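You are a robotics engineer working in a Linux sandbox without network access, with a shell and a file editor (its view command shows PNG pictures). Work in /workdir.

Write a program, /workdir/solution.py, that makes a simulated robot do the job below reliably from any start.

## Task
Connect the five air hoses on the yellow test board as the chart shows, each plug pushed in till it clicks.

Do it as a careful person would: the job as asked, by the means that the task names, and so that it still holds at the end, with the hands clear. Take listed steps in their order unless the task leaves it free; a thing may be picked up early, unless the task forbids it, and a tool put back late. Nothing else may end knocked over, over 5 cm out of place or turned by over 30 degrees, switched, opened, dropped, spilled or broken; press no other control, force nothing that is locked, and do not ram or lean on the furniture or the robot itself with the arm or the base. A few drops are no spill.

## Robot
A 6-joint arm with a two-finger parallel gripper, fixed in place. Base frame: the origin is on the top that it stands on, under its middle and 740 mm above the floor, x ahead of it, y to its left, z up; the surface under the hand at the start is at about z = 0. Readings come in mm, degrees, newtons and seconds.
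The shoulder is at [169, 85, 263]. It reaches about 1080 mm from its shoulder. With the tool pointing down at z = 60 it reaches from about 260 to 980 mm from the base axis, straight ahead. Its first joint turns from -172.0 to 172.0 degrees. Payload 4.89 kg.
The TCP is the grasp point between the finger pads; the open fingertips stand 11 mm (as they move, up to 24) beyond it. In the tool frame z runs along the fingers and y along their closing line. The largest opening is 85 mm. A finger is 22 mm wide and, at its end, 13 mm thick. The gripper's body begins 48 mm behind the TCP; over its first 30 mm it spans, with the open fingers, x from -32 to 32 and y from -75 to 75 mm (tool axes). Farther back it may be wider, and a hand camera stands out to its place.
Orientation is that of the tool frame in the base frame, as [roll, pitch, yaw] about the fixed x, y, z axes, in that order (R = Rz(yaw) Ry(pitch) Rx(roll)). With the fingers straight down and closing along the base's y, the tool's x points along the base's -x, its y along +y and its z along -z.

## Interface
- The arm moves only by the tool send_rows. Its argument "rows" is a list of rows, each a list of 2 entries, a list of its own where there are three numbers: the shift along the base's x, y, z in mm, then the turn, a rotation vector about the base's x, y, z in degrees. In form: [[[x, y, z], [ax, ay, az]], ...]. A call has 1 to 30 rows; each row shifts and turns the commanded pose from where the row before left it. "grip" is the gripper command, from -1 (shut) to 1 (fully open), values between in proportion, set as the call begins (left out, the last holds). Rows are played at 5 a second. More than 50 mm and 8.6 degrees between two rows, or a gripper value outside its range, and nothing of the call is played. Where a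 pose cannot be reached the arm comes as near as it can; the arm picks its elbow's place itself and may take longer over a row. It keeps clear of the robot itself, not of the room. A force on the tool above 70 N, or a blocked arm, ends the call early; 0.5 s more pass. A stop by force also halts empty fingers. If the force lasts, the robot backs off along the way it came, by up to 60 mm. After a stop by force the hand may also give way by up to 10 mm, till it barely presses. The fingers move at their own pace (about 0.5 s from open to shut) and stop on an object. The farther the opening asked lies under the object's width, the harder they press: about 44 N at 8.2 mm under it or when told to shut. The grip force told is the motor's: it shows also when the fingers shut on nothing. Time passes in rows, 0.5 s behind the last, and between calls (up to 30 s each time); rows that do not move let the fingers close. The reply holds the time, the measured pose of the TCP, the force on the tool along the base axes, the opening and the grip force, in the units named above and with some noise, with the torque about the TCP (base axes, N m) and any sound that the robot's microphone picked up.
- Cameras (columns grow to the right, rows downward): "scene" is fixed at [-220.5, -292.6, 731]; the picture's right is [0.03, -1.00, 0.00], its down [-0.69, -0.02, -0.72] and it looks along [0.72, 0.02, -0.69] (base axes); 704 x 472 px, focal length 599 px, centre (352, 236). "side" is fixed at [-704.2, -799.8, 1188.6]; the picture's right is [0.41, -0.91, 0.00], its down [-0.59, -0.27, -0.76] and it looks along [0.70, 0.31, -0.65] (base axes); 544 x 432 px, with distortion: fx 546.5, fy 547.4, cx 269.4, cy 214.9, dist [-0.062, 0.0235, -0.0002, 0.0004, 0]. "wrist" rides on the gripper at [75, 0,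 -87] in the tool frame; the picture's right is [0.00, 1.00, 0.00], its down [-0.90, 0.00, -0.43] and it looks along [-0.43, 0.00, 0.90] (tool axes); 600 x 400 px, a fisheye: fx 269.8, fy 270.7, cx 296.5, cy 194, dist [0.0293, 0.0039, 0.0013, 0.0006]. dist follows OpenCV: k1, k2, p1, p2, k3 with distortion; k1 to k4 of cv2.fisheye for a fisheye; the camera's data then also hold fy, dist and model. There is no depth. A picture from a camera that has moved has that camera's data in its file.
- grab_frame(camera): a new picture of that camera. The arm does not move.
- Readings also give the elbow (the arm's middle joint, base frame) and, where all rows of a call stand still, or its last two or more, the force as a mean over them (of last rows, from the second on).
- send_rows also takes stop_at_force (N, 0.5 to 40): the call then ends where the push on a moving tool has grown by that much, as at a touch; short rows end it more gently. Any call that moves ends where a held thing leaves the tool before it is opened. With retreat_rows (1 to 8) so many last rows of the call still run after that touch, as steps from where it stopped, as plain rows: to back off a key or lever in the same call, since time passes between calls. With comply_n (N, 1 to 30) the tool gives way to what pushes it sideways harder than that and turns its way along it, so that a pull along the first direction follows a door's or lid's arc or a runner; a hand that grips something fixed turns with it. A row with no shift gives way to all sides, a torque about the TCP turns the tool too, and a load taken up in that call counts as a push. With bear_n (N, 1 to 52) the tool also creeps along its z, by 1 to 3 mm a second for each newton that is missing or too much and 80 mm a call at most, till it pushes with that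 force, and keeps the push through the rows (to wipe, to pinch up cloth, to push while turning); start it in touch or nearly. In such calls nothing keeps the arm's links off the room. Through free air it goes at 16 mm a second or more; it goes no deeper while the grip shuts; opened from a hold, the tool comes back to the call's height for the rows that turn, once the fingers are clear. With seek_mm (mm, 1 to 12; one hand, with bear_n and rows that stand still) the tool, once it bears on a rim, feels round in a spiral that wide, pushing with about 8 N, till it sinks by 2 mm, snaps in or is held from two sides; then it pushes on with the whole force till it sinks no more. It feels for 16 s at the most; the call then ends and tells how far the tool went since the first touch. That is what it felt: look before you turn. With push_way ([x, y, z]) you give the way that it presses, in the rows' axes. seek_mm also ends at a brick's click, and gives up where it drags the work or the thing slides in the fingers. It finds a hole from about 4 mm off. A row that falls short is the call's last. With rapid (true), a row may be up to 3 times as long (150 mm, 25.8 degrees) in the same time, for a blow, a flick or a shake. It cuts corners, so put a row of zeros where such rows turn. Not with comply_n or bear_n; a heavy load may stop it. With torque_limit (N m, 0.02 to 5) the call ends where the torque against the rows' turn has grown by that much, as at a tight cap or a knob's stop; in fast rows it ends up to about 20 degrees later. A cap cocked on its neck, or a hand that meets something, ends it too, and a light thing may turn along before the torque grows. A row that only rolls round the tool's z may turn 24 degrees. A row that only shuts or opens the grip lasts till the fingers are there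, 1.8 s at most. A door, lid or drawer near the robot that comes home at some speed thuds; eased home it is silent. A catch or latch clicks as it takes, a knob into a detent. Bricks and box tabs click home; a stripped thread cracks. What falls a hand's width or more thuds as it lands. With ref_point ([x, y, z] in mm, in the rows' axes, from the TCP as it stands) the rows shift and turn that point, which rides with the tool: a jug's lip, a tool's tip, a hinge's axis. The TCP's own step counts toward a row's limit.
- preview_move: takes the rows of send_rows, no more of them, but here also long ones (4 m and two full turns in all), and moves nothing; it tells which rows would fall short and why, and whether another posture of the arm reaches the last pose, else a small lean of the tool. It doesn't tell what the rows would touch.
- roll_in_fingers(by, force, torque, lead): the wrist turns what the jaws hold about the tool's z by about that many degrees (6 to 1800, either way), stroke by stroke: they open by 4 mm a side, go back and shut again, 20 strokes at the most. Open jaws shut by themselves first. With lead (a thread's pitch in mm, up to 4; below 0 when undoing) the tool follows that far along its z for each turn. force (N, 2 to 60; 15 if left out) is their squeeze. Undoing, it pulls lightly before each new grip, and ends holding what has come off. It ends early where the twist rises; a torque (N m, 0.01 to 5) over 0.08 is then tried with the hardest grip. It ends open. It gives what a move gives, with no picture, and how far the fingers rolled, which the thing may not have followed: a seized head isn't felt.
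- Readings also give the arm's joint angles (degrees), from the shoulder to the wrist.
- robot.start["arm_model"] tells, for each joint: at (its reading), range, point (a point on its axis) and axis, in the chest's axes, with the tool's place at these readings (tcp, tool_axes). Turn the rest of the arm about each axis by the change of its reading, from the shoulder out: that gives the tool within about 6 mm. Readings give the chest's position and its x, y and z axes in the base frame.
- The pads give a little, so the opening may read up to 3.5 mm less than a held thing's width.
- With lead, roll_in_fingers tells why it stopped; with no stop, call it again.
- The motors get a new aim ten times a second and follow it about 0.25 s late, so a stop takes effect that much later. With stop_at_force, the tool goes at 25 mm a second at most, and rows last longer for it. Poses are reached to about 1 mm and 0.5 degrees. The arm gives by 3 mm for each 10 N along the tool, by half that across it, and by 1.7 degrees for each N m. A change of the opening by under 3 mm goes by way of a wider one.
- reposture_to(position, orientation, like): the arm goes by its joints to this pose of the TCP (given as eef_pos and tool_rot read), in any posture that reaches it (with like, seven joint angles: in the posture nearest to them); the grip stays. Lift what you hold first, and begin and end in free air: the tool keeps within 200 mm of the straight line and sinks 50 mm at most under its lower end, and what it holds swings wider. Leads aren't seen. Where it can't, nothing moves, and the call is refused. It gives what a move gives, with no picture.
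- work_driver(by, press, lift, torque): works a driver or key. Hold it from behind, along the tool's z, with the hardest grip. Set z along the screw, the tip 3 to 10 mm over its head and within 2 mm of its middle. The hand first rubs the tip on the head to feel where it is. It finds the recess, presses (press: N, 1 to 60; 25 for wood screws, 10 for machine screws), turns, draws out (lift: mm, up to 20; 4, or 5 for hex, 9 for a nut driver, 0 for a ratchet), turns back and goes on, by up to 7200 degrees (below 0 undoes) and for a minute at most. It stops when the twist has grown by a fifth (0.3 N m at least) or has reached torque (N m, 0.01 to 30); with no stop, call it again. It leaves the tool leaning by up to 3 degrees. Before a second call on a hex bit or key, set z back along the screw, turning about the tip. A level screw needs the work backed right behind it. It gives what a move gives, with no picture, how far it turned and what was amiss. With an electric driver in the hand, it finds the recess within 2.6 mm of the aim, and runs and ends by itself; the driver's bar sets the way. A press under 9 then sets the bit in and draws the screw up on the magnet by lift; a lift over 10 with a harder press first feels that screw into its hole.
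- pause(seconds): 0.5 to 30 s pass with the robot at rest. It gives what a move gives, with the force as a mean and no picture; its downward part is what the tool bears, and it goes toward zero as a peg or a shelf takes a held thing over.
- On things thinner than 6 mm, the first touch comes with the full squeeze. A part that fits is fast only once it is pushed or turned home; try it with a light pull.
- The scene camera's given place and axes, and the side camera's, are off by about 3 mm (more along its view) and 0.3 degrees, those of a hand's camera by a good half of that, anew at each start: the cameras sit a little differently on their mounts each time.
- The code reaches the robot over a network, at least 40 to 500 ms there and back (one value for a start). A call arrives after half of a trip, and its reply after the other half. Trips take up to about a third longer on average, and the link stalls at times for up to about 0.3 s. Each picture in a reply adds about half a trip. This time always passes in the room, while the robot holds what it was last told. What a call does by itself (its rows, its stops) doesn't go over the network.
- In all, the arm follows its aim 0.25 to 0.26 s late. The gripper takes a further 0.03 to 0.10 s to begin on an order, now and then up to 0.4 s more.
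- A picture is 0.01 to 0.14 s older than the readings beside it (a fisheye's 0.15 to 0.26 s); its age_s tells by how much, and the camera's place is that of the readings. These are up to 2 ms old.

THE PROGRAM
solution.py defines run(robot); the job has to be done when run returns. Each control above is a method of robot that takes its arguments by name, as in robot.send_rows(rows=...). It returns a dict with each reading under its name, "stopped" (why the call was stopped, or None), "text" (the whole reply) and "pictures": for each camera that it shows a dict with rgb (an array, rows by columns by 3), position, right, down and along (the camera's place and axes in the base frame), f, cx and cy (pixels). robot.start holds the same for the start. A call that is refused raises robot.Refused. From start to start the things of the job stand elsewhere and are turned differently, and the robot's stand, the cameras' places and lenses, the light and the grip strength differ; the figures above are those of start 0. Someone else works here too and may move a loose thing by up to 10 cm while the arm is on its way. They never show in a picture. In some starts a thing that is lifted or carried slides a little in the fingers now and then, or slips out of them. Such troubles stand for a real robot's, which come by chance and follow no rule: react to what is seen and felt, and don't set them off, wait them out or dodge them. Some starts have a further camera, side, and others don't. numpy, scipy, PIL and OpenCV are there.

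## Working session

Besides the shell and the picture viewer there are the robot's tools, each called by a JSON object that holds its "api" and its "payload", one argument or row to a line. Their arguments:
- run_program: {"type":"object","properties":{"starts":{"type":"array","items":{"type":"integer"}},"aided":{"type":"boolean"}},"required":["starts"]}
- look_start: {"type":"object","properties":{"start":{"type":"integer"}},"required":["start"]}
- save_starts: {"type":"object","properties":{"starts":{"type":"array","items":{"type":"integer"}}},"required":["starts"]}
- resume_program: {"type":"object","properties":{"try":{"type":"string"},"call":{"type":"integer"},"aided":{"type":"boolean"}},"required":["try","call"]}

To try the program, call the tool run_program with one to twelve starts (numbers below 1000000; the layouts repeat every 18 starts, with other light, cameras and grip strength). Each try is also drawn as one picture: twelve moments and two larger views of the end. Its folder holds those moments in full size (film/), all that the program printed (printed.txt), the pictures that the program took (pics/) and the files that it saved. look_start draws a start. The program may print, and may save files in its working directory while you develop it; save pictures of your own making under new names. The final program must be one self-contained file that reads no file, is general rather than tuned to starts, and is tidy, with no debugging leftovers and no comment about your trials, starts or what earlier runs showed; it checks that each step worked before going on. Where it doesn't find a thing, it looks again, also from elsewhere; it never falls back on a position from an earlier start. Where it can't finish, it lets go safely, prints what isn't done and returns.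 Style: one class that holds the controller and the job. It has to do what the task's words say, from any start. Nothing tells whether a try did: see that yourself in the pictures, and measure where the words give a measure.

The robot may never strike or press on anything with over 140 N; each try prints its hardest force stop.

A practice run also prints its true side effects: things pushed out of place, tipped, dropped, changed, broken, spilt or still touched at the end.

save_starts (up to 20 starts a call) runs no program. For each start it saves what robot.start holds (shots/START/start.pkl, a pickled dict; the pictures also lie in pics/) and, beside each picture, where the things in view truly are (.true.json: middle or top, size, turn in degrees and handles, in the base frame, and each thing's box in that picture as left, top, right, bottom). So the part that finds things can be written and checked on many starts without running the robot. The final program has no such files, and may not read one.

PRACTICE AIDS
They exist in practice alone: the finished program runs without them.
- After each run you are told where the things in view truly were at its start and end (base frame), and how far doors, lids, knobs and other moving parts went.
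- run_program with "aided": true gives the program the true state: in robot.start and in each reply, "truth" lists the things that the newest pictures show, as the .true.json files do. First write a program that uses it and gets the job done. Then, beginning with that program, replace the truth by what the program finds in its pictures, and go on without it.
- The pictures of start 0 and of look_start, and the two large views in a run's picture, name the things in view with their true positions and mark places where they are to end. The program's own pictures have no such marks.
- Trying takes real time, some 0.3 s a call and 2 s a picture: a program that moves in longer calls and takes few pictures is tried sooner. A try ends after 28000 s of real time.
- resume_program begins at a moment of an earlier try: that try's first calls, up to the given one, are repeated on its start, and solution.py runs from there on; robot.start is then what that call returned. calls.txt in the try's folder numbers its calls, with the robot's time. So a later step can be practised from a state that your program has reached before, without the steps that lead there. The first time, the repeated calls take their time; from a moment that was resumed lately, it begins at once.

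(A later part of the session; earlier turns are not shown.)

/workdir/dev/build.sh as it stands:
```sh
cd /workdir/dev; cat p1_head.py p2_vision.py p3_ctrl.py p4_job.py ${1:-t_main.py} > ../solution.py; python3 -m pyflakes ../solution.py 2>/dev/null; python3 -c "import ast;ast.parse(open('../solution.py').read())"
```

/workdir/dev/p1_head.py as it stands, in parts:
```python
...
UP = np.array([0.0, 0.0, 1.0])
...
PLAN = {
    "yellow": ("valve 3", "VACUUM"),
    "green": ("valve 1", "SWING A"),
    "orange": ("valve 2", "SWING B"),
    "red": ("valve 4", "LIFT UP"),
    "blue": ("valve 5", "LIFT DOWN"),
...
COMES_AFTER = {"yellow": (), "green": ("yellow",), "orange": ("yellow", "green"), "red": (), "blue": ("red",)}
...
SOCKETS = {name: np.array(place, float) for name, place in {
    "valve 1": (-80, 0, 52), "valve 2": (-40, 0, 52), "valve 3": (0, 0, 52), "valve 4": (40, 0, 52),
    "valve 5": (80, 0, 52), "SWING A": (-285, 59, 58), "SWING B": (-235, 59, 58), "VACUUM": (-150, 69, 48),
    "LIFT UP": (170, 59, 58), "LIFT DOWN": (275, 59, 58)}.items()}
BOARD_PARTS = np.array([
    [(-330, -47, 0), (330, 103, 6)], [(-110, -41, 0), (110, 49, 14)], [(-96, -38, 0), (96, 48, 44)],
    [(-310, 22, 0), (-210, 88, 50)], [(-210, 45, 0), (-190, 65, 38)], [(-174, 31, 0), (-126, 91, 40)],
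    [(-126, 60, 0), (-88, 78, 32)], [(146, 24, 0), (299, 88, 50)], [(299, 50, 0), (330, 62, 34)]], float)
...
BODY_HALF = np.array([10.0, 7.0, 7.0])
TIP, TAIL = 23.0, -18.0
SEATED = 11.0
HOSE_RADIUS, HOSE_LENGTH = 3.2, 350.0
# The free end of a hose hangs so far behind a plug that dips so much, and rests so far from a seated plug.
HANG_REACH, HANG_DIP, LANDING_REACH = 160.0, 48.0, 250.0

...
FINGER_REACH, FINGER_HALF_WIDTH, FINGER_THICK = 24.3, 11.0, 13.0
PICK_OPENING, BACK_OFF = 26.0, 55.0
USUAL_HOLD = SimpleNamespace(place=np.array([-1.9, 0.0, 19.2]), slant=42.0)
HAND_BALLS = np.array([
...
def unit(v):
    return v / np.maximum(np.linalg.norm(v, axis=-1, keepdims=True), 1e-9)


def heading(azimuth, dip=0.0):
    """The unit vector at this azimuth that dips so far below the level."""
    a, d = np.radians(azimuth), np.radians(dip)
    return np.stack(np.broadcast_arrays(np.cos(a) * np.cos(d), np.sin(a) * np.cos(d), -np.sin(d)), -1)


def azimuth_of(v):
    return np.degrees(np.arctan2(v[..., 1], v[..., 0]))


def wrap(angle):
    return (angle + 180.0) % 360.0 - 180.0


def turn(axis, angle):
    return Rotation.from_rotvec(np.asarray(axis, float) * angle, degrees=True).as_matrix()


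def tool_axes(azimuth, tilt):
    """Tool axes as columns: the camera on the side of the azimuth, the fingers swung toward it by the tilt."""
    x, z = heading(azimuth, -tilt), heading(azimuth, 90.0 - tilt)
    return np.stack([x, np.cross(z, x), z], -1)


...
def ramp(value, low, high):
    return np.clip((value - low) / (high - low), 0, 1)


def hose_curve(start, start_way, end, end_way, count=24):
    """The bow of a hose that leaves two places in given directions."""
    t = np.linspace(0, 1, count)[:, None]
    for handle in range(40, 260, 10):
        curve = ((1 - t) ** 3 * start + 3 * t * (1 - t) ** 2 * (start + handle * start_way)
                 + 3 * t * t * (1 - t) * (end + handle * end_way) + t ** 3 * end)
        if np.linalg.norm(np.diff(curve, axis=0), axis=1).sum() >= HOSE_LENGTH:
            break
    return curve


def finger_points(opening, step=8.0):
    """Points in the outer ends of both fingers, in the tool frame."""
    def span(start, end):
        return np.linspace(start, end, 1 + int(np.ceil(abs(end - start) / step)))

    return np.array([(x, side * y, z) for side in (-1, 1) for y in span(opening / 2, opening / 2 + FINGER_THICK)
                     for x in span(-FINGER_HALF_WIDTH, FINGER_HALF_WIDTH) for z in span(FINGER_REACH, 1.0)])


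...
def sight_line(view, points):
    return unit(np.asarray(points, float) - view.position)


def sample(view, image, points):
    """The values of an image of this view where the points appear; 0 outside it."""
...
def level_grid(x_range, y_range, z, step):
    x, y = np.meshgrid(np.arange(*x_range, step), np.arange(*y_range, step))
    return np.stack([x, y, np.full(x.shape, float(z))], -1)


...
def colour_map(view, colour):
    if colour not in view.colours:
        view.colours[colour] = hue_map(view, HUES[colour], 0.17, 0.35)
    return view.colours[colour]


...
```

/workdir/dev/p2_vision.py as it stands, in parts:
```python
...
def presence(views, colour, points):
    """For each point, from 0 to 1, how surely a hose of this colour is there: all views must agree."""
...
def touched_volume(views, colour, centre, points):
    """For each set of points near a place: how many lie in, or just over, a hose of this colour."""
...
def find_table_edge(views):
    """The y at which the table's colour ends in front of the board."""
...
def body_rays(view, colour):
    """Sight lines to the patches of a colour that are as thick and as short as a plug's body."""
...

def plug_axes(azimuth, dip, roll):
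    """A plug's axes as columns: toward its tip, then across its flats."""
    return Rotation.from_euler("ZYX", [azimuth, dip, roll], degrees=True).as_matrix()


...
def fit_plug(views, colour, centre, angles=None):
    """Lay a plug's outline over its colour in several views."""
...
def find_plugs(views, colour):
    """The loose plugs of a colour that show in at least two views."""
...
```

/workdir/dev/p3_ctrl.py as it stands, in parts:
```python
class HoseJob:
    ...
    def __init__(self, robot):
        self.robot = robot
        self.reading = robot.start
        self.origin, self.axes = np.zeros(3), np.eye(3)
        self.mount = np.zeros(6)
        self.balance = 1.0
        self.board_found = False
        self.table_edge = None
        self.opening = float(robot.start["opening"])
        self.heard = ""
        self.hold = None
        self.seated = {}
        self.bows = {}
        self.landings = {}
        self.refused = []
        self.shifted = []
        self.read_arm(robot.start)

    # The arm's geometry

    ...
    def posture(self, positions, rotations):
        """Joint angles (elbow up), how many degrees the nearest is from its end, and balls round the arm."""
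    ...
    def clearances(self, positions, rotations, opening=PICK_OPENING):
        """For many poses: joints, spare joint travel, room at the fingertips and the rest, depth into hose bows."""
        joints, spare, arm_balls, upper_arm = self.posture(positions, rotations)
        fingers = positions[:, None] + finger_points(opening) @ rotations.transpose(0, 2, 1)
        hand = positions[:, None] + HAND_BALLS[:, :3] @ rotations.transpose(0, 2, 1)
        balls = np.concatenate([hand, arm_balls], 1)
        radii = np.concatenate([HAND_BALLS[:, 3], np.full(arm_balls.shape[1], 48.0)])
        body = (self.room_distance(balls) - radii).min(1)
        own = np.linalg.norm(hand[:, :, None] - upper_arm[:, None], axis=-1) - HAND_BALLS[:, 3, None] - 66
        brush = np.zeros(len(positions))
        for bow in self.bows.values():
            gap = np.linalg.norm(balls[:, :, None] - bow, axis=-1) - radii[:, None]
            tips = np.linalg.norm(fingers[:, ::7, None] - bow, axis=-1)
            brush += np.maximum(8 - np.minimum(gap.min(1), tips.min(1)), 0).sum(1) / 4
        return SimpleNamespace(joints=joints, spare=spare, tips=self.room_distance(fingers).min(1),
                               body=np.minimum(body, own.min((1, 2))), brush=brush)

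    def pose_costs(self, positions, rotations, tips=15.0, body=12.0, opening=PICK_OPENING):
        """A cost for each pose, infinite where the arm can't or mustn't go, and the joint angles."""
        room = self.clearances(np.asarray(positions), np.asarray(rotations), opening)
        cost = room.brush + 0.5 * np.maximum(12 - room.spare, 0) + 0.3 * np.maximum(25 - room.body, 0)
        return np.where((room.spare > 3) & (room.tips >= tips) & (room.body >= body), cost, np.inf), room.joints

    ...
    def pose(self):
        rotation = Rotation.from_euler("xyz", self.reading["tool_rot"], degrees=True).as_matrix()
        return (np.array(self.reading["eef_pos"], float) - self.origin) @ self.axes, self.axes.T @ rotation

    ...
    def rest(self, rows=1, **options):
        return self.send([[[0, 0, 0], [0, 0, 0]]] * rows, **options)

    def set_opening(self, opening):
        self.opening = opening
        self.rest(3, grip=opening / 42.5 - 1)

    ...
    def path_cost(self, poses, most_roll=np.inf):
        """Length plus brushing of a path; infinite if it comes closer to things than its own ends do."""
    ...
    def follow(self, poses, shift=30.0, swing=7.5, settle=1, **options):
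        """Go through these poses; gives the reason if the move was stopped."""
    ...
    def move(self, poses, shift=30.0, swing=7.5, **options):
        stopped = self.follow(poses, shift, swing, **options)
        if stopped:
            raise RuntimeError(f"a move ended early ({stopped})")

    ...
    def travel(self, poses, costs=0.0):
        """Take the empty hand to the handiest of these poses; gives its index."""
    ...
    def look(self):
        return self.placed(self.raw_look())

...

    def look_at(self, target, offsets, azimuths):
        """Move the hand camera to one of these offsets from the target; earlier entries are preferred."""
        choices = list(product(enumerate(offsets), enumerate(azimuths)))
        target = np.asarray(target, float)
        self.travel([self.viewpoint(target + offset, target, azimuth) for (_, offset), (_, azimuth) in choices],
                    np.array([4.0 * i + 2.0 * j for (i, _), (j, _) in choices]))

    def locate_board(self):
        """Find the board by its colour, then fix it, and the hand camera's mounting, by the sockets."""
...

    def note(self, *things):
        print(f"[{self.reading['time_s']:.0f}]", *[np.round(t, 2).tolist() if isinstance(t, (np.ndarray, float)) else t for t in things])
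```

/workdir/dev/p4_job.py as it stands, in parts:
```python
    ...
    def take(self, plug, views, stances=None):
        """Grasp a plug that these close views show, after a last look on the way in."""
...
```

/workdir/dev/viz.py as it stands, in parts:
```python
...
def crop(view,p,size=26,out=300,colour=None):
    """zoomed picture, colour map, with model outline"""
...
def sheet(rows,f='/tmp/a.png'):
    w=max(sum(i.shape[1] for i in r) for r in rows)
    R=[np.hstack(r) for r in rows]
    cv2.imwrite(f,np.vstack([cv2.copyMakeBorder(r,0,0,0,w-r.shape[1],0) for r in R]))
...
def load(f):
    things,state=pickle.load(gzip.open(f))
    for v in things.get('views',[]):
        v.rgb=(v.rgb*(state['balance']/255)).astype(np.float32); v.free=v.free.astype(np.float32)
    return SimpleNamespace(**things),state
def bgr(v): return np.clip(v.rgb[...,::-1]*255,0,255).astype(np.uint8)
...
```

View /tmp/a.png

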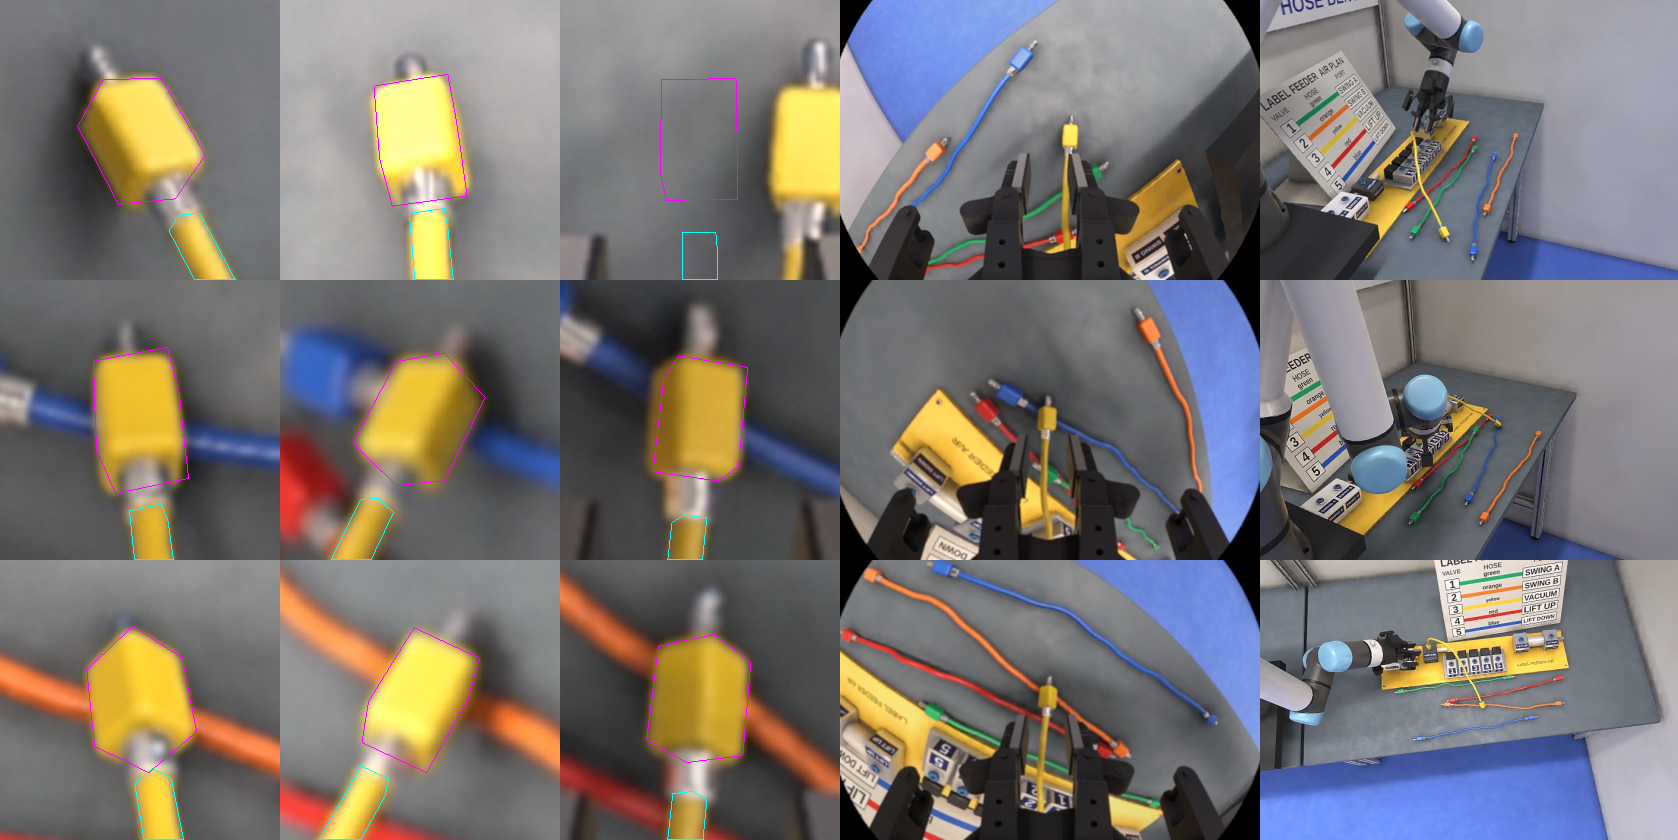

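```bash
cd /workdir/dev; python3 - <<'E'
from viz import *
rows=[]
for n in (1,3,10):
    f=sorted(glob.glob(f'../runs/010_start{n}/k*hold.pkl'))[-1]; t,s=load(f); v=t.views[0]
    P,R=t.pose; c=P+R@t.hold.place
    p=SimpleNamespace(colour='yellow',centre=c,angles=np.array([azimuth_of(R[:,0]),90,0]))
    rows.append([cv2.resize(bgr(v),(540,360))]+list(crop(v,p,size=45,out=360)))
    t,s=load(sorted(glob.glob(f'../runs/010_start{n}/k*take.pkl'))[-1])
    for v in t.views: print(n,'cam',v.position-t.plug.centre)
sheet(rows)
b=hose_curve(np.array([0,0,81.]),UP,np.array([268-13,0,30.]),-heading(0,42)); print(b[::2][:,[0,2]].T, b.mean(0))
b=hose_curve(np.array([0,0,81.]),UP,np.array([165,0,77.]),UP); print(b[::2][:,[0,2]].T, b.mean(0))
E
grep -n "" ../runs/010_start1/calls.txt | sed -n 38,56p | cut -c1-150
```

```text
1 cam [111.62 -68.97 175.51]
1 cam [ 15.61  26.79 177.01]
1 cam [-23.88 -30.3  175.52]
3 cam [-21.51 -36.   169.45]
3 cam [-170.21 -135.8   168.04]
3 cam [ 64.38 -49.5  156.23]
10 cam [ -3.79  -1.71 172.69]
10 cam [-181.24  -48.48  171.69]
10 cam [ 36.59 -61.34 170.03]
[[  0.     2.99  11.54  25.06  42.95  64.58  89.37 116.7  145.98 176.59 207.94 239.41]
 [ 81.   116.92 141.9  156.96 163.14 161.45 152.94 138.62 119.53  96.7   71.16  43.93]] [ 99.07   0.   119.36]
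[[  0.     3.53  13.24  27.83  46.    66.45  87.88 108.98 128.45 145.   157.31 164.09]
 [ 81.   126.17 162.57 190.23 209.19 219.46 221.1  214.12 198.57 174.46 141.84 100.73]] [ 82.5    0.   169.87]
38:38 82.9 s send_rows
39:39 87.1 s send_rows
40:40 88.5 s send_rows
41:41 90.4 s send_rows
42:42 90.6 s grab_frame
43:43 97.5 s send_rows
44:44 99.0 s send_rows
45:45 99.2 s grab_frame
46:46 101.7 s send_rows
47:47 101.9 s grab_frame
48:48 105.3 s send_rows
49:49 105.5 s grab_frame
```

View /tmp/a.png

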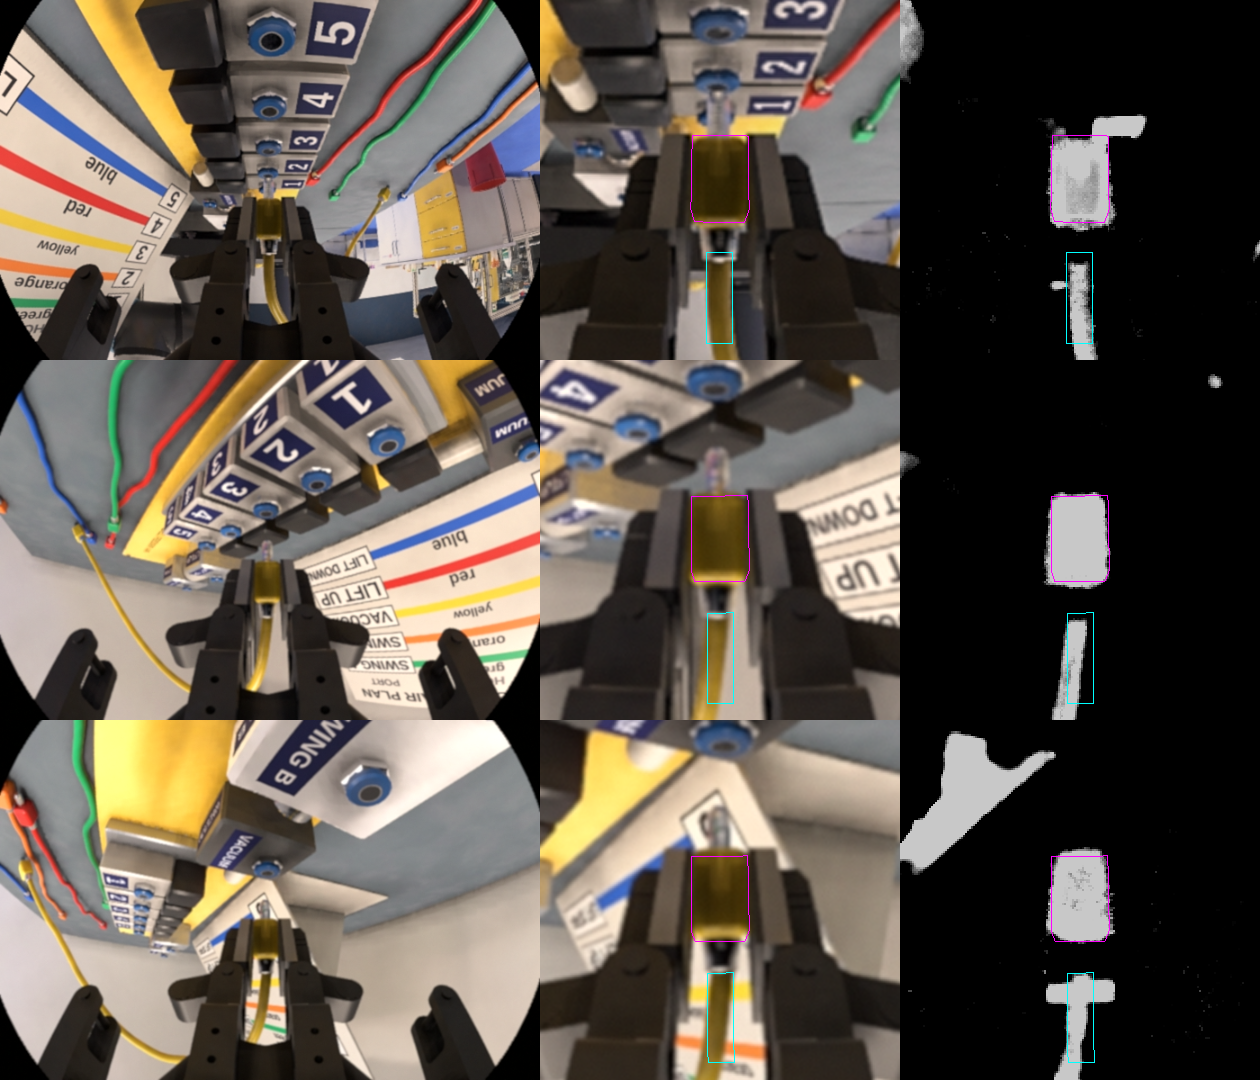

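```bash
cd /workdir/dev; python3 - <<'E'
s=open('p1_head.py').read()
s=s.replace("TIP, TAIL = 23.0, -18.0","TIP, TAIL = 23.0, -20.0")
s=s.replace("160.0, 48.0, 250.0","160.0, 48.0, 265.0")
s=s.replace("USUAL_HOLD = SimpleNamespace(place=np.array([-1.9, 0.0, 19.2]), slant=42.0)","USUAL_HOLD = SimpleNamespace(place=np.array([-1.9, 0.0, 19.2]), slant=42.0)")
old=s[s.index("def hose_curve"):s.index("def finger_points")]
new='''def hose_bow(socket, plug, axis):
    """Points along a hose that rises from a socket and bows over to a plug with this middle and axis."""
    start, end = SOCKETS[socket] + (SEATED - TAIL) * UP, plug + TAIL * axis
    t = np.linspace(0, 1, 24)[:, None]
    for handle in range(40, 260, 5):
        curve = ((1 - t) ** 3 * start + 3 * t * (1 - t) ** 2 * (start + handle * UP)
                 + 3 * t * t * (1 - t) * (end - handle * axis) + t ** 3 * end)
        if np.linalg.norm(np.diff(curve, axis=0), axis=1).sum() >= HOSE_LENGTH:
            break
    return curve


'''
s=s.replace(old,new).replace("3.2, 350.0","3.2, 340.0")
open('p1_head.py','w').write(s)

s=open('p2_vision.py').read()
s=s.replace('''def plug_axes(azimuth, dip, roll):''','''def body_shift(view, colour, centre, axis):
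    """How far a plug lies along its axis from where it is thought to be, and how well it shows (up to 1)."""
    step = 0.25
    sight = sight_line(view, centre)
    across = unit(np.cross(sight, axis))
    face = centre + BODY_HALF[1] * np.cross(across, axis)
    points = face + np.arange(-29, 29.1, step)[:, None, None] * axis + np.array([-1.5, 0, 1.5])[:, None] * across
    profile = 2 * sample(view, colour_map(view, colour), points).mean(1) - 1
    pattern = np.where(np.abs(np.arange(-16, 16.1, step)) < BODY_HALF[0] + 0.4, 1.0, -1.0)
    scores = np.correlate(profile, pattern) / len(pattern)
    shifts = np.arange(-13, 13.1, step)
    return shifts[scores > scores.max() - 0.02].mean() + 1.5 * np.tan(np.arcsin(sight @ axis)), scores.max()


def area_on_board(views, colour):
    """How many square mm of a hose lie on the board and its parts."""
    step = 2.0
    grid = level_grid((-320, 320), (-25, 100), 0, step)
    for low, high in BOARD_PARTS:
        grid[((grid >= low) & (grid <= high))[..., :2].all(-1), 2] = high[2]
    found = np.max([presence(views, colour, grid + rise * UP) for rise in (3, 10, 17, 24, 31)], 0) > 0.6
    for mouth in SOCKETS.values():
        found &= np.linalg.norm((grid - mouth)[..., :2], axis=-1) > 14
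    return found.sum() * step ** 2


def plug_axes(azimuth, dip, roll):''')
open('p2_vision.py','w').write(s)

s=open('p3_ctrl.py').read()
s=s.replace("brush += np.maximum(8 - np.minimum(gap.min(1), tips.min(1)), 0).sum(1) / 4","brush += (np.clip(24 - np.minimum(gap.min(1), tips.min(1)), 0, 40) ** 2).sum(1) / 150")
open('p3_ctrl.py','w').write(s)
E
cat > p4_job.py <<'E'

    def survey(self):
        """Three views of the table in front of the board, and one of the board."""
        stations = [((-140, -110, 0), -70), ((10, -110, 0), 30), ((0, 10, 30), -70), ((150, -110, 0), -70)]
        views = []
        for target, back in stations[::1 if self.pose[0][0] < 0 else -1]:
            self.look_at(target, [(side, back, height) for height in (340, 385) for side in (0, -60, 60)],
                         (270, 250, 290))
            views.append(self.look())
        if self.table_edge is None:
            self.table_edge = find_table_edge(views)
        self.keep("survey", views=views)
        return views

    def close_views(self, place, azimuth):
        """Two views of a plug from close by, from either side of the azimuth in which it points."""
        views = []
        for side in (1, -1):
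            offsets = [side * across * heading(azimuth + 90) + along * heading(azimuth) + height * UP
                       for height in (175, 230, 290) for along in (50, 0, -60) for across in (90, 45)]
            self.look_at(place, offsets, azimuth + np.array([0, 20, -20, 45, -45, 90, -90]), 0.3)
            views.append(self.look())
        return views

    # Taking a plug

    def grasp_choices(self, centre, azimuth, dip, stances):
        """Ways to take a plug by its body, the fingers slanting along it from behind, and what they cost."""
        slants, lifts, skews = np.array(list(product(
            (42, 49, 35, 56), (-2, 0, 1, 1.5, 2, 3, 4.5, 6), (0, 8, -8, 16, -16))), float).T
        axes = heading(azimuth + skews, dip)
        rotations = tool_axes(azimuth + skews, 90 - slants - dip)
        ends = centre + 5 * axes + lifts[:, None] * heading(azimuth + skews, dip - 90)
        positions = ends - FINGER_REACH * rotations[:, :, 2]
        costs, joints = self.pose_costs(positions, rotations, tips=0.2, body=6.0)
        costs += self.pose_costs(positions - BACK_OFF * rotations[:, :, 2], rotations)[0] / 2
        costs += np.abs(slants - 42) / 5 + (lifts + 2) ** 2 / 6 + (skews / 6) ** 2
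        if stances:
            costs += self.with_roll(stances, joints[:, 5]).min(1)
        return costs, positions, rotations, axes

    def plan_grasp(self, plug, views, stances=None, like=None):
        """The best way to take a plug that keeps the fingers off the other hoses."""
        azimuth, dip = plug.angles[:2]
        centre = plug.centre
        if centre[2] < 11.5 and abs(dip) < 9:
            centre, dip = np.r_[centre[:2], BODY_HALF[2]], 0.0
        costs, positions, rotations, axes = self.grasp_choices(centre, azimuth, dip, stances)
        costs += 25 * sum(np.linalg.norm(centre - place) < 12 for place in self.refused)
        if like:
            costs[np.abs(self.posture(positions, rotations)[0][:, 5] - self.reading["joint angles"][-1]) > 40] = np.inf
        fingers = positions[:, None] + finger_points(PICK_OPENING, 3.0) @ rotations.transpose(0, 2, 1)
        touches = {other: touched_volume(views, other, centre, fingers) for other in PLAN if other != plug.colour}
        costs += 3 * np.sqrt(sum(touches.values()))
        best = int(np.argmin(costs))
        return SimpleNamespace(plug=plug, centre=centre, axis=axes[best], pose=(positions[best], rotations[best]),
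                               cost=costs[best], touches={other: int(n[best]) for other, n in touches.items() if n[best]})

    def take(self, colour, place, azimuth, stances=None):
        """Look at the plug near this place from close by, once more on the way in, and grasp it."""
        for _ in range(3):
            views = self.close_views(place, azimuth)
            plugs = [plug for plug in find_plugs(views, colour) if np.linalg.norm(plug.centre - place) < 110]
            if not plugs:
                self.keep("lost", views=views, colour=colour, place=place)
                break
            plug = min(plugs, key=lambda plug: np.linalg.norm(plug.centre - place))
            place, azimuth = plug.centre, plug.angles[0]
            bow = self.bows.pop(colour, None)
            grasp = self.plan_grasp(plug, views, stances)
            if bow is not None:
                self.bows[colour] = bow
            if grasp.cost == np.inf:
                self.keep("lost", views=views, colour=colour, place=place)
                break
            position, rotation = grasp.pose
            self.travel([(position - BACK_OFF * rotation[:, 2], rotation)])
            views.append(self.look())
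            plug = fit_plug(views, colour, plug.centre, plug.angles)
            self.tell(plug)
            self.keep("take", plug=plug, views=views)
            if plug and plug.sound and np.linalg.norm(plug.centre - place) < 4:
                self.bows.pop(colour, None)
                grasp = self.plan_grasp(plug, views, stances, like=True)
                self.note("grasp", grasp.cost, grasp.touches)
                if grasp.cost == np.inf:
                    break
                return self.close_on(colour, grasp.centre, grasp.axis, grasp.pose)
        self.refused.append(place)
        raise RuntimeError(f"the {colour} plug could not be made out or reached")

    def close_on(self, colour, centre, axis, pose):
        """Slide the open fingers over a plug's body, feeling for things in the way, and shut them."""
        position, rotation = pose
        self.move([(position - 20 * rotation[:, 2], rotation)], 15.0, settle=2)
        if self.follow([pose], 3.0, stop_at_force=5.0):
            self.note("touch", (self.pose[0] - position) @ rotation)
            self.move([(self.pose[0] - 1.0 * rotation[:, 2], rotation)])
        if (position - self.pose[0]) @ rotation[:, 2] < 5:
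            self.rest(4, grip=-1.0)
        if not 11 < self.reading["opening"] < (17 if centre[2] < 9 else 20.5):
            self.note("closed", self.reading["opening"], (self.pose[0] - position) @ rotation)
            self.refused.append(centre)
            raise RuntimeError(f"the fingers did not get the {colour} plug")
        position, rotation = self.pose
        self.opening = self.reading["opening"]
        self.hold = SimpleNamespace(colour=colour, place=(centre - position) @ rotation * (1, 0, 1), far_end=None,
                                    slant=np.degrees(np.arctan2(axis @ rotation[:, 0], axis @ rotation[:, 2])))
        self.note("hold", self.reading["opening"], self.reading["grasp_force"], self.hold.place, self.hold.slant)

    def grip_seated(self, socket):
        """Grasp the plug that stands in a socket."""
        colour = self.seated.pop(socket)
        self.bows.pop(colour, None)
        stances = self.stances(socket)
        if colour in self.landings:
            stances = self.clear_of(stances, self.landings[colour])
        azimuth = stances.azimuths[stances.costs.argmin()]
        position, rotation = self.socket_pose(socket, azimuth, TIP - SEATED - 2)
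        try:
            self.travel([(position - BACK_OFF * rotation[:, 2], rotation)])
            self.close_on(colour, SOCKETS[socket] + SEATED * UP, -UP, (position, rotation))
        except RuntimeError:
            self.seated[socket] = colour
            raise
        return azimuth

    def held_pose(self, centre, azimuth, dip):
        """The tool pose that has the held plug at this place, dipping so far, the camera toward the azimuth."""
        hold = self.hold or USUAL_HOLD
        rotation = tool_axes(azimuth, 90 - hold.slant - dip)
        return centre - rotation @ hold.place, rotation

    def held_plug(self):
        """The middle and the axis of the held plug."""
        position, rotation = self.pose
        slant = np.radians(self.hold.slant)
        return position + rotation @ self.hold.place, rotation @ (np.sin(slant), 0, np.cos(slant))

    def check_hold(self):
        """See whether the plug still sits in the fingers, and how far it has slid."""
        view = self.look()
        centre, axis = self.held_plug()
        shift, score = body_shift(view, self.hold.colour, centre, axis)
        self.keep("hold", views=[view], pose=self.pose, hold=self.hold)
        self.tell(SimpleNamespace(colour=self.hold.colour, centre=centre, axis=axis, angles=np.array([azimuth_of(self.pose[1][:, 0]), 90, 0]), errors=[self.reading["opening"]], grow=shift, stub=score))
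        if score < 0.25 or abs(shift) > 9:
            raise RuntimeError(f"the {self.hold.colour} plug sits badly in the fingers")
        self.hold.place = self.hold.place + shift * axis @ self.pose[1]

    def release(self):
        """Open the fingers and draw them back."""
        self.hold = None
        self.set_opening(PICK_OPENING)
        position, rotation = self.pose
        self.move([(position - BACK_OFF * rotation[:, 2], rotation)], 12.0)

    # Carrying

    def hang_pose(self, spot, facing, height):
        """The pose in which the free end of the held hose hangs over a spot."""
        return self.held_pose(np.r_[spot[:2], height] + HANG_REACH * heading(facing), facing, HANG_DIP)

    def carry_hanging(self, spot, facing, then):
        """Peel the held hose up from over its far end, bring that end over a spot, and go on to further poses."""
        centre, far_end = self.held_plug()[0], self.hold.far_end
        position, rotation = self.pose
        now = azimuth_of(rotation[:, 0])
        lifted = [(position + 45 * UP, rotation)]
        ways = []
        for height, whole, start, most in product((345, 310), (0, 360, -360), (0, 0.4, 0.8), (45, 0)):
            first = now + np.clip(wrap(azimuth_of(centre - far_end) - now), -most, most)
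            last = first + wrap(facing - first) + whole
            if abs(last - first) < 330:
                steps = np.linspace(0, 1, 3 + int(abs(last - first) / 25))
                way = [self.hang_pose(far_end + (start + (1 - start) * t) * (spot - far_end),
                                      first + t * (last - first), height) for t in steps]
                over_edge = sum(max(self.table_edge + 100 - place[1], 0) for place, _ in way)
                cost = self.path_cost(lifted + way + then[:1], most_roll=400)
                ways.append((cost + 15 * start + (345 - height) / 10 + over_edge / 20 - most / 45, way))
        cost, way = min(ways, key=lambda entry: entry[0])
        self.note("hang way", cost, len(way), way[0][0].round(), way[-1][0].round())
        if cost == np.inf:
            raise RuntimeError("no clear way to carry the hose")
        self.move(lifted, 10.0, settle=0)
        self.hold.far_end = spot
        self.move(way, 20.0, 6.0, settle=2)
        self.film()
        self.move(then, 15.0, 5.0, settle=2)

    def landing_way(self, plan):
        """From hanging over the landing spot: set the free end down, stand the plug up, and turn to the socket."""
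        goal = SOCKETS[plan.socket] + 75 * UP
        start = np.r_[plan.spot[:2], 245] + HANG_REACH * heading(plan.facing)
        swing = wrap(plan.azimuth - plan.facing)
        ways = []
        for upright, begin in product((0.4, 0.7, 1.0), (0.4, 0.2, 0.0)):
            way = [self.held_pose(start + t * (goal - start), plan.facing + swing * ramp(t, begin, 1),
                                  np.interp(t, (0, upright), (HANG_DIP, 90))) for t in np.linspace(0, 1, 11)]
            way.append(self.socket_pose(plan.socket, plan.azimuth, -18.0))
            ways.append((self.path_cost(way, most_roll=220) + 4 * upright - 8 * begin, way))
        cost, way = min(ways, key=lambda entry: entry[0])
        self.note("landing way", cost)
        if cost == np.inf:
            raise RuntimeError(f"no clear way to {plan.socket}")
        return way

    def carry_round(self, anchor, goal):
        """Swing the held plug round the front of its hose's seated end to a pose."""
        centre, axis = self.held_plug()
        position, rotation = self.pose
        end = goal[0] + goal[1] @ self.hold.place
        bearings = [wrap(azimuth_of(place - anchor) + 90) - 90 for place in (centre, end)]
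        radii = [np.linalg.norm((place - anchor)[:2]) for place in (centre, end)]
        facings = azimuth_of(rotation[:, 0]), azimuth_of(goal[1][:, 0])
        dips = [90 - self.hold.slant - np.degrees(np.arcsin(r[2, 0])) for r in (rotation, goal[1])]
        lifted = [(position + 35 * UP, rotation)]
        ways = []
        for height, bulge, veer in product((125, 170), (0, -40, 30), (0, 20, -20, 40, -40)):
            way = []
            for t in np.linspace(0, 1, 7)[1:]:
                radius = min(np.interp(t, (0, 1), radii) + bulge * np.sin(np.pi * t), 260)
                place = np.r_[anchor[:2], height] + radius * heading(np.interp(t, (0, 1), bearings))
                facing = facings[0] + t * wrap(facings[1] - facings[0]) + veer * np.sqrt(abs(np.sin(np.pi * t)))
                way.append(self.held_pose(place, facing, np.interp(t, (0, 0.8), dips)))
            cost = self.path_cost(lifted + way + [goal], most_roll=220)
            ways.append((cost + abs(bulge) / 20 + abs(veer) / 10, way))
        cost, way = min(ways, key=lambda entry: entry[0])
        self.note("round way", cost)
        if cost == np.inf:
            raise RuntimeError("no clear way to carry the plug")
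        self.move(lifted, 10.0, settle=0)
        self.move(way + [goal], 18.0, 6.0, settle=2)

    def lay_down(self, views, others):
        """Lay the held hose along the board where it is least in the way of the other hoses and their plugs."""
        lanes = []
        for x, y, facing in product(range(-140, 261, 50), np.arange(self.table_edge + 70, -90, 15.0), (180, 168, 192, 20)):
            line = np.array([x, y, 4.0]) + np.linspace(-185, 185, 75)[:, None] * heading(facing)
            if line[:, 1].min() < self.table_edge + 55 or line[:, 1].max() > -80:
                continue
            poses = [self.hang_pose(line[0], facing, 310), self.hang_pose(line[0], facing, 245),
                     self.held_pose(line[-1] + 16 * UP, facing, 0.0)]
            strip = line[:, None] + np.linspace(-24, 24, 13)[:, None] * heading(facing + 90)
            cost = self.pose_costs(*zip(*poses), tips=2.0)[0].sum() + max(self.table_edge + 100 - y, 0) / 10
            if cost < np.inf:
                cover = sum(presence(views, other, strip) for other in PLAN if other != self.hold.colour) + 0 * strip[..., 0]
                cost += 40 * cover.mean() + 30 * cover[-8:].mean()
                cost += sum(np.maximum(45 - np.linalg.norm(line - place, axis=1).min(), 0) / 5 for place in others)
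                lanes.append((cost, line[0], facing, poses[1:]))
        if not lanes:
            raise RuntimeError("no room to lay the hose down")
        cost, spot, facing, (touch, end) = min(lanes, key=lambda lane: lane[0])
        self.note("lane", cost, spot, facing)
        self.carry_hanging(spot, facing, [touch, self.held_pose(spot + 310 * heading(facing) + 130 * UP, facing, 25.0), end])
        self.release()
        self.film()

    # Plugging in

    def socket_pose(self, socket, azimuth, depth):
        """The tool pose that has the held plug upright, its tip so deep in a socket."""
        return self.held_pose(SOCKETS[socket] + (TIP - depth) * UP, azimuth, 90.0)

    def stances(self, socket):
        """The sides from which the hand may push a plug into a socket, with their costs and wrist rolls."""
        azimuths = np.arange(130.0, 411.0, 10.0)
        positions, rotations = self.socket_pose(socket, azimuths, TIP - SEATED)
        costs, joints = self.pose_costs(positions, rotations, tips=-5.0, body=4.0, opening=2 * BODY_HALF[1])
        costs += self.pose_costs(positions + 40 * UP, rotations, tips=8.0)[0] / 2
        costs += self.pose_costs(positions - BACK_OFF * rotations[:, :, 2], rotations, tips=8.0)[0] / 2
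        return SimpleNamespace(azimuths=azimuths, costs=costs + np.abs(azimuths - 270) / 30, rolls=joints[:, 5])

    @staticmethod
    def clear_of(stances, trailing):
        """The stances, dearer where the hand would be in the way of a hose that trails in this direction."""
        apart = np.abs(wrap(stances.azimuths - trailing))
        return SimpleNamespace(**{**vars(stances), "costs": stances.costs + np.maximum(85 - apart, 0) ** 2 / 200})

    @staticmethod
    def with_roll(stances, rolls):
        """For each of these wrist rolls, the costs of the stances if the hose is not to wind round the hand."""
        return stances.costs + np.maximum(np.abs(stances.rolls - np.asarray(rolls)[:, None]) - 120, 0)

    def second_stances(self, first, second):
        return self.clear_of(self.stances(second), azimuth_of(SOCKETS[first] - SOCKETS[second]))

    def plan_first_push(self, socket, bearing, stances):
        """For a hose that is to trail on this bearing: how to set its free end down and then stand at the socket."""
        spot = SOCKETS[socket] * (1, 1, 0) + LANDING_REACH * heading(bearing)
        swings = np.array([0.0, 30, -30, 55, -55])
        hang_costs, joints = self.pose_costs(*zip(*[self.hang_pose(spot, bearing + 180 + swing, height)
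                                                    for height in (310, 245) for swing in swings]))
        costs = self.with_roll(self.clear_of(stances, bearing), joints[:len(swings), 5])
        costs += (hang_costs.reshape(2, -1).sum(0) + np.abs(swings) / 25)[:, None]
        swing, stance = np.unravel_index(costs.argmin(), costs.shape)
        return SimpleNamespace(cost=costs.min(), socket=socket, spot=spot, bearing=bearing,
                               facing=bearing + 180 + swings[swing], azimuth=stances.azimuths[stance])

    def plan_landing(self, colour, views):
        """Which socket gets the first plug, and where the other plug is set down to await its turn."""
        plans = []
        for first, second in (PLAN[colour], PLAN[colour][::-1]):
            stances, later = self.stances(first), self.second_stances(first, second)
            for bearing in np.arange(195.0, 346.0, 10.0):
                plan = self.plan_first_push(first, bearing, stances)
                if plan.cost == np.inf or not self.table_edge + 60 < plan.spot[1] < -95:
                    continue
                for stray, further in ((0, 0), (8, 15), (-8, 15)):
                    place = SOCKETS[first] * (1, 1, 0) + (LANDING_REACH + further) * heading(bearing + stray) + 18 * UP
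                    plan.cost += min(self.grasp_choices(place, bearing + stray, 42.0, later)[0].min(), 150) / 3
                around = level_grid((-36, 37), (-36, 37), 4, 3) + plan.spot
                plan.cost += 20 * sum(presence(views, other, around).mean() for other in PLAN if other != colour)
                plan.cost += max(self.table_edge + 100 - plan.spot[1], plan.spot[1] + 130, 0) / 10
                plans.append(plan)
        if not plans:
            raise RuntimeError(f"the sockets of the {colour} hose can't be reached")
        return min(plans, key=lambda plan: plan.cost)

    def depth_in(self, socket):
        return SOCKETS[socket][2] + TIP - self.held_plug()[0][2]

    def press_home(self, socket):
        """Push the held plug on down till the force rises; tells whether it has clicked."""
        if "snap" not in self.heard:
            position, rotation = self.pose
            stopped = self.follow([(position - (19 - self.depth_in(socket)) * UP, rotation)], 1.0, stop_at_force=14.0)
            self.note("press", bool(stopped), self.depth_in(socket), self.reading["force"], self.heard.split())
        return "snap" in self.heard

    def push_in(self, socket, azimuth):
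        """Push the held plug into a socket till it clicks, and let go of it."""
        for search in (6, 10):
            self.check_hold()
            self.move([self.socket_pose(socket, azimuth, -5.0)], 5.0, settle=2)
            self.listen()
            stopped = self.follow([self.socket_pose(socket, azimuth, 6.0)], 1.5, stop_at_force=4.0)
            self.note("push", bool(stopped), self.depth_in(socket), (self.held_plug()[0] - SOCKETS[socket])[:2], self.reading["force"], self.heard.split())
            if stopped and self.depth_in(socket) < 4.5:
                self.rest(5, bear_n=14, seek_mm=search, push_way=[0, 0, -1])
                self.note("seek", self.reading["stopped"][17:50], self.depth_in(socket), (self.held_plug()[0] - SOCKETS[socket])[:2], self.heard.split())
            if self.depth_in(socket) > 3 and self.press_home(socket) or "snap" in self.heard:
                self.seated[socket] = self.hold.colour
                self.release()
                return
            self.move([(self.pose[0] + 22 * UP, self.pose[1])], 5.0)
            self.move([self.socket_pose(socket, azimuth, -18.0)], 5.0, settle=2)
        raise RuntimeError(f"the plug did not click into {socket}")

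    def listen(self):
        """Begin to listen afresh; a plug that was heard to pop out calls for a check of all."""
        self.doubt |= "pop" in self.heard
        self.heard = ""

    # The job

    def seated_ends(self, colour):
        return [socket for socket in PLAN[colour] if socket in self.seated]

    def plug_first(self, plan):
        """Hang the held hose over its landing spot, set the free end down and push the held plug in."""
        colour = self.hold.colour
        plan = self.plan_first_push(plan.socket, plan.bearing, self.stances(plan.socket))
        self.note("landing", *vars(plan).values())
        self.carry_hanging(plan.spot, plan.facing, self.landing_way(plan))
        self.landings[colour] = plan.bearing
        self.push_in(plan.socket, plan.azimuth)
        self.bows[colour] = hose_bow(plan.socket, plan.spot + 18 * UP, heading(plan.bearing, 42))

    def begin_hose(self):
        """Connect one end of the next hose, or first move a hose that is in the way of that."""
        views = self.survey()
        loose = [colour for colour in PLAN if not self.seated_ends(colour)]
        ready = [colour for colour in loose if not set(COMES_AFTER[colour]) & set(loose)]
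        plugs = [plug for colour in loose for plug in find_plugs(views, colour)]
        grasps = sorted((self.plan_grasp(plug, views) for plug in plugs), key=lambda grasp: grasp.cost)
        self.note("grasps", *[f"{g.plug.colour}{g.centre.round().astype(int).tolist()}={g.cost:.0f}{''.join(c[0] for c in g.touches)}" for g in grasps])
        grasps = [grasp for grasp in grasps if grasp.cost < np.inf]
        areas = {colour: area_on_board(views, colour) for colour in loose if colour != "yellow"}
        self.note("areas", areas)
        across = [colour for colour, area in areas.items() if area > 300]
        movable = [grasp for grasp in grasps if self.shifted.count(grasp.plug.colour) < 2]
        wanted = [grasp for grasp in grasps if grasp.plug.colour in ready and set(across) <= {grasp.plug.colour}]
        if not wanted:
            aside = [grasp for grasp in movable if grasp.plug.colour in across] or movable
        else:
            blocking = {colour for grasp in wanted for colour in grasp.touches}
            aside = [grasp for grasp in movable if grasp.plug.colour in blocking and grasp.cost < wanted[0].cost - 12]
        choices = aside or wanted or [grasp for grasp in grasps if grasp.plug.colour in ready]
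        if not choices:
            raise RuntimeError("no plug can be taken")
        plug = choices[0].plug
        plan = None if aside else self.plan_landing(plug.colour, views)
        self.note("CHOSE", plug.colour, "aside" if aside else "")
        self.take(plug.colour, plug.centre, plug.angles[0])
        twins = [other.centre for other in plugs if other.colour == plug.colour and other is not plug]
        self.hold.far_end = twins[0] if len(twins) == 1 else plug.centre - 360 * heading(plug.angles[0])
        if aside:
            self.shifted.append(plug.colour)
            self.lay_down(views, [other.centre for other in plugs if other.colour != plug.colour])
        else:
            self.plug_first(plan)

    def find_free_end(self, colour, socket):
        """Where the free plug of a hose with one end in this socket rests, and its azimuth; or None."""
        mouth = SOCKETS[socket]
        if colour in self.landings:
            bearing = self.landings[colour]
            spot = mouth * (1, 1, 0) + LANDING_REACH * heading(bearing)
            self.look_at(spot, [back * heading(bearing) + height * UP for height in (320, 370) for back in (0, -60, -120)],
                         bearing + np.array([0, 20, -20, 45, -45, 90, -90]))
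            view = self.look()
            places = [view.position + ray * (view.position[2] - 18) / -ray[2] for ray in body_rays(view, colour)]
            places = [place for place in places if np.linalg.norm(place - spot) < 130 and place[1] < -50]
            if len(places) == 1:
                self.note("landed", places[0] - spot, azimuth_of(places[0] - mouth) % 360, np.linalg.norm((places[0] - mouth)[:2]))
                return places[0], azimuth_of(places[0] - mouth)
        views = self.survey()
        for plug in find_plugs(views, colour):
            if self.plan_grasp(plug, views).cost < 45:
                return plug.centre, plug.angles[0]
        return None

    def finish_hose(self, colour):
        """Connect the free end of a hose; if it can't be had where it lies, unplug the hose and begin anew."""
        first, second = sorted(PLAN[colour], key=lambda socket: socket not in self.seated)
        self.tries[colour] += 1
        found = self.find_free_end(colour, first) if self.tries[colour] % 4 else None
        if not found:
            plan = self.plan_landing(colour, [])
            self.grip_seated(first)
            self.hold.far_end = SOCKETS[first] * (1, 1, 0) + LANDING_REACH * heading(self.landings.get(colour, 270))
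            self.move([(self.pose[0] + 25 * UP, self.pose[1])], 3.0)
            self.heard = ""
            self.tries[colour] = 0
            return self.plug_first(plan)
        place, azimuth = found
        self.bows.pop(colour, None)
        stances = self.second_stances(first, second)
        self.landings[colour] = azimuth_of(place - SOCKETS[first])
        self.bows[colour] = hose_bow(first, place, heading(azimuth, 42))[:-3]
        self.take(colour, place, azimuth, stances)
        stances = self.second_stances(first, second)
        costs = self.with_roll(stances, self.reading["joint angles"][-1:])[0]
        azimuth = stances.azimuths[costs.argmin()]
        self.note("second push", costs.min(), azimuth)
        if costs.min() == np.inf:
            raise RuntimeError(f"{second} can't be reached with this grasp")
        self.carry_round(SOCKETS[first], self.socket_pose(second, azimuth, -18.0))
        self.push_in(second, azimuth)
        self.bows[colour] = hose_bow(first, SOCKETS[second] + SEATED * UP, -UP)
        self.film()

    def inspect(self):
        """Look at all plugs that should be seated; press down those that stand high and note those that are out."""
        self.listen()
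        self.doubt = False
        views = []
        for x in (-215, -110, 20, 200):
            self.look_at((x, 30, 60), [(side, back, height) for height, back in ((140, -230), (190, -230), (260, -180))
                                       for side in (0, 50, -50, -110)], (270, 290, 250, 230))
            views.append(self.look())
        self.keep("inspect", views=views)
        for socket, colour in list(self.seated.items()):
            centre = SOCKETS[socket] + SEATED * UP
            sights = np.array([body_shift(view, colour, centre, -UP) for view in views
                               if sample(view, view.free, centre) > 0.9 and np.linalg.norm(view.position - centre) < 400])
            self.note("inspect", socket, sights.round(1))

    def recover(self):
        """After a mishap: put down what is still held, open the fingers and draw back."""
        if self.hold and self.reading["opening"] > 9:
            colour = self.hold.colour
            try:
                for socket in self.seated_ends(colour):
                    bearing = self.landings[colour]
                    spot = SOCKETS[socket] * (1, 1, 0) + LANDING_REACH * heading(bearing) + 24 * UP
                    self.carry_round(SOCKETS[socket], self.held_pose(spot, bearing, 42.0))
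                    self.bows[colour] = hose_bow(socket, spot, heading(bearing, 42))[:-3]
                if not self.seated_ends(colour) and self.held_plug()[0][2] > 30:
                    return self.lay_down([], [])
            except RuntimeError as trouble:
                print(f"could not put the {colour} hose down as planned: {trouble}")
        self.release()

    def work(self):
        self.locate_board()
        mishaps = 0
        while mishaps < 3:
            ends = {colour: len(self.seated_ends(colour)) for colour in PLAN}
            try:
                if 1 in ends.values():
                    self.finish_hose(min(ends, key=lambda colour: ends[colour] != 1))
                elif 0 in ends.values():
                    self.begin_hose()
                else:
                    self.inspect()
                    break
            except RuntimeError as trouble:
                mishaps += 1
                self.note("MISHAP", str(trouble)[:120])
                self.film()
                self.recover()
        self.note("SEATED", len(self.seated), "mishaps", mishaps)

    # DEV
    def film(self):
        self.robot.grab_frame(camera="scene")

    def keep(self, tag, **things):
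        import pickle, gzip
        if "views" in things:
            things["views"] = [SimpleNamespace(**{**vars(v), "colours": {}, "rgb": np.round(v.rgb / self.balance * 255).astype(np.uint8), "free": v.free > 0.5}) for v in things["views"]]
        state = {k: v for k, v in vars(self).items() if k not in ("robot", "log")}
        state["reading"] = {k: v for k, v in self.reading.items() if k != "pictures"}
        pickle.dump((things, state), gzip.open(f"k{self.reading['time_s']:04.0f}_{tag}.pkl", "wb", 1))

    def tell(self, plug):
        if plug is None:
            return self.note("plug None")
        off = None
        if self.truth:
            T = [(np.array(t["centre"]) - self.origin) @ self.axes for t in self.truth if t["name"] == plug.colour + " hose plug"]
            H = [(np.array(c) - self.origin) @ self.axes for t in self.truth if t["name"] == plug.colour + " air hose" for c in t["corners"]]
            if T:
                q = min(T, key=lambda q: np.linalg.norm(q - plug.centre))
                A = plug_axes(*plug.angles[:2], 0)
                off = (q - plug.centre) @ A - (2.5, 0, 0)
                if H:
                    d = unit(q - min(H, key=lambda h: np.linalg.norm(h - q))) @ A
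                    off = np.r_[off, np.degrees(d[1:])]
        self.note(" plug", plug.centre.round(1), plug.angles.round(), np.array(plug.errors), plug.grow, plug.stub, "true off", None if off is None else off.round(1))

    def note(self, *things):
        line = f"[{self.reading['time_s']:.0f}] " + " ".join(str(np.round(np.asarray(t, float), 2).tolist() if isinstance(t, (np.ndarray, float, np.floating)) else t) for t in things)
        open("log.txt", "a").write(line + "\n")
        if things[0] in ("MISHAP", "SEATED"):
            print(line)
E
python3 - <<'E'
s=open('/workdir/dev/p3_ctrl.py').read()
s=s[:s.index("\n    def note(self")]
s=s.replace('''        self.shifted = []
''','''        self.shifted = []
        self.tries = dict.fromkeys(PLAN, 0)
        self.doubt = False
''')
s=s.replace("def look_at(self, target, offsets, azimuths):","def look_at(self, target, offsets, azimuths, fussy=1.0):")
s=s.replace("np.array([4.0 * i + 2.0 * j for","np.array([fussy * 4.0 * i + 2.0 * j for")
open('/workdir/dev/p3_ctrl.py','w').write(s)
E
sh build.sh; python3 - <<'E'
from viz import *
for n in (1,3,10):
    t,s=load(sorted(glob.glob(f'../runs/010_start{n}/k*hold.pkl'))[-1]); v=t.views[0]
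    P,R=t.pose; print(body_shift(v,'yellow',P+R@t.hold.place,-UP))
    t,s=load(sorted(glob.glob(f'../runs/010_start{n}/k*survey.pkl'))[-1]); print([area_on_board(t.views,c) for c in PLAN])
b=hose_bow('valve 3',np.array([268,0,18.]),heading(0,42)); print(b[::2][:,[0,2]].T, b.mean(0))
b=hose_bow('valve 3',np.array([165,0,59.]),-UP); print(b[::2][:,[0,2]].T, b.mean(0))
E
```

```text
(np.float64(-1.9287200437112713), np.float64(0.8410100650417712))
[np.float64(860.0), np.float64(0.0), np.float64(2840.0), np.float64(0.0), np.float64(92.0)]
(np.float64(-1.1958949905154652), np.float64(0.8997968458390051))
[np.float64(660.0), np.float64(0.0), np.float64(4504.0), np.float64(0.0), np.float64(308.0)]
(np.float64(0.28774060666594165), np.float64(0.8762702706248261))
[np.float64(968.0), np.float64(0.0), np.float64(2684.0), np.float64(0.0), np.float64(40.0)]
[[  0.     3.18  12.23  26.43  45.06  67.41  92.73 120.32 149.45 179.41 209.46 238.88]
 [ 83.   115.44 137.76 150.93 155.93 153.73 145.32 131.65 113.72  92.48  68.93  44.03]] [100.8    0.   115.07]
[[  0.     3.53  13.24  27.83  46.    66.45  87.88 108.98 128.45 145.   157.31 164.09]
 [ 83.   124.6  158.1  183.55 200.98 210.41 211.87 205.41 191.04 168.8  138.73 100.86]] [ 82.5   0.  164.7]
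```

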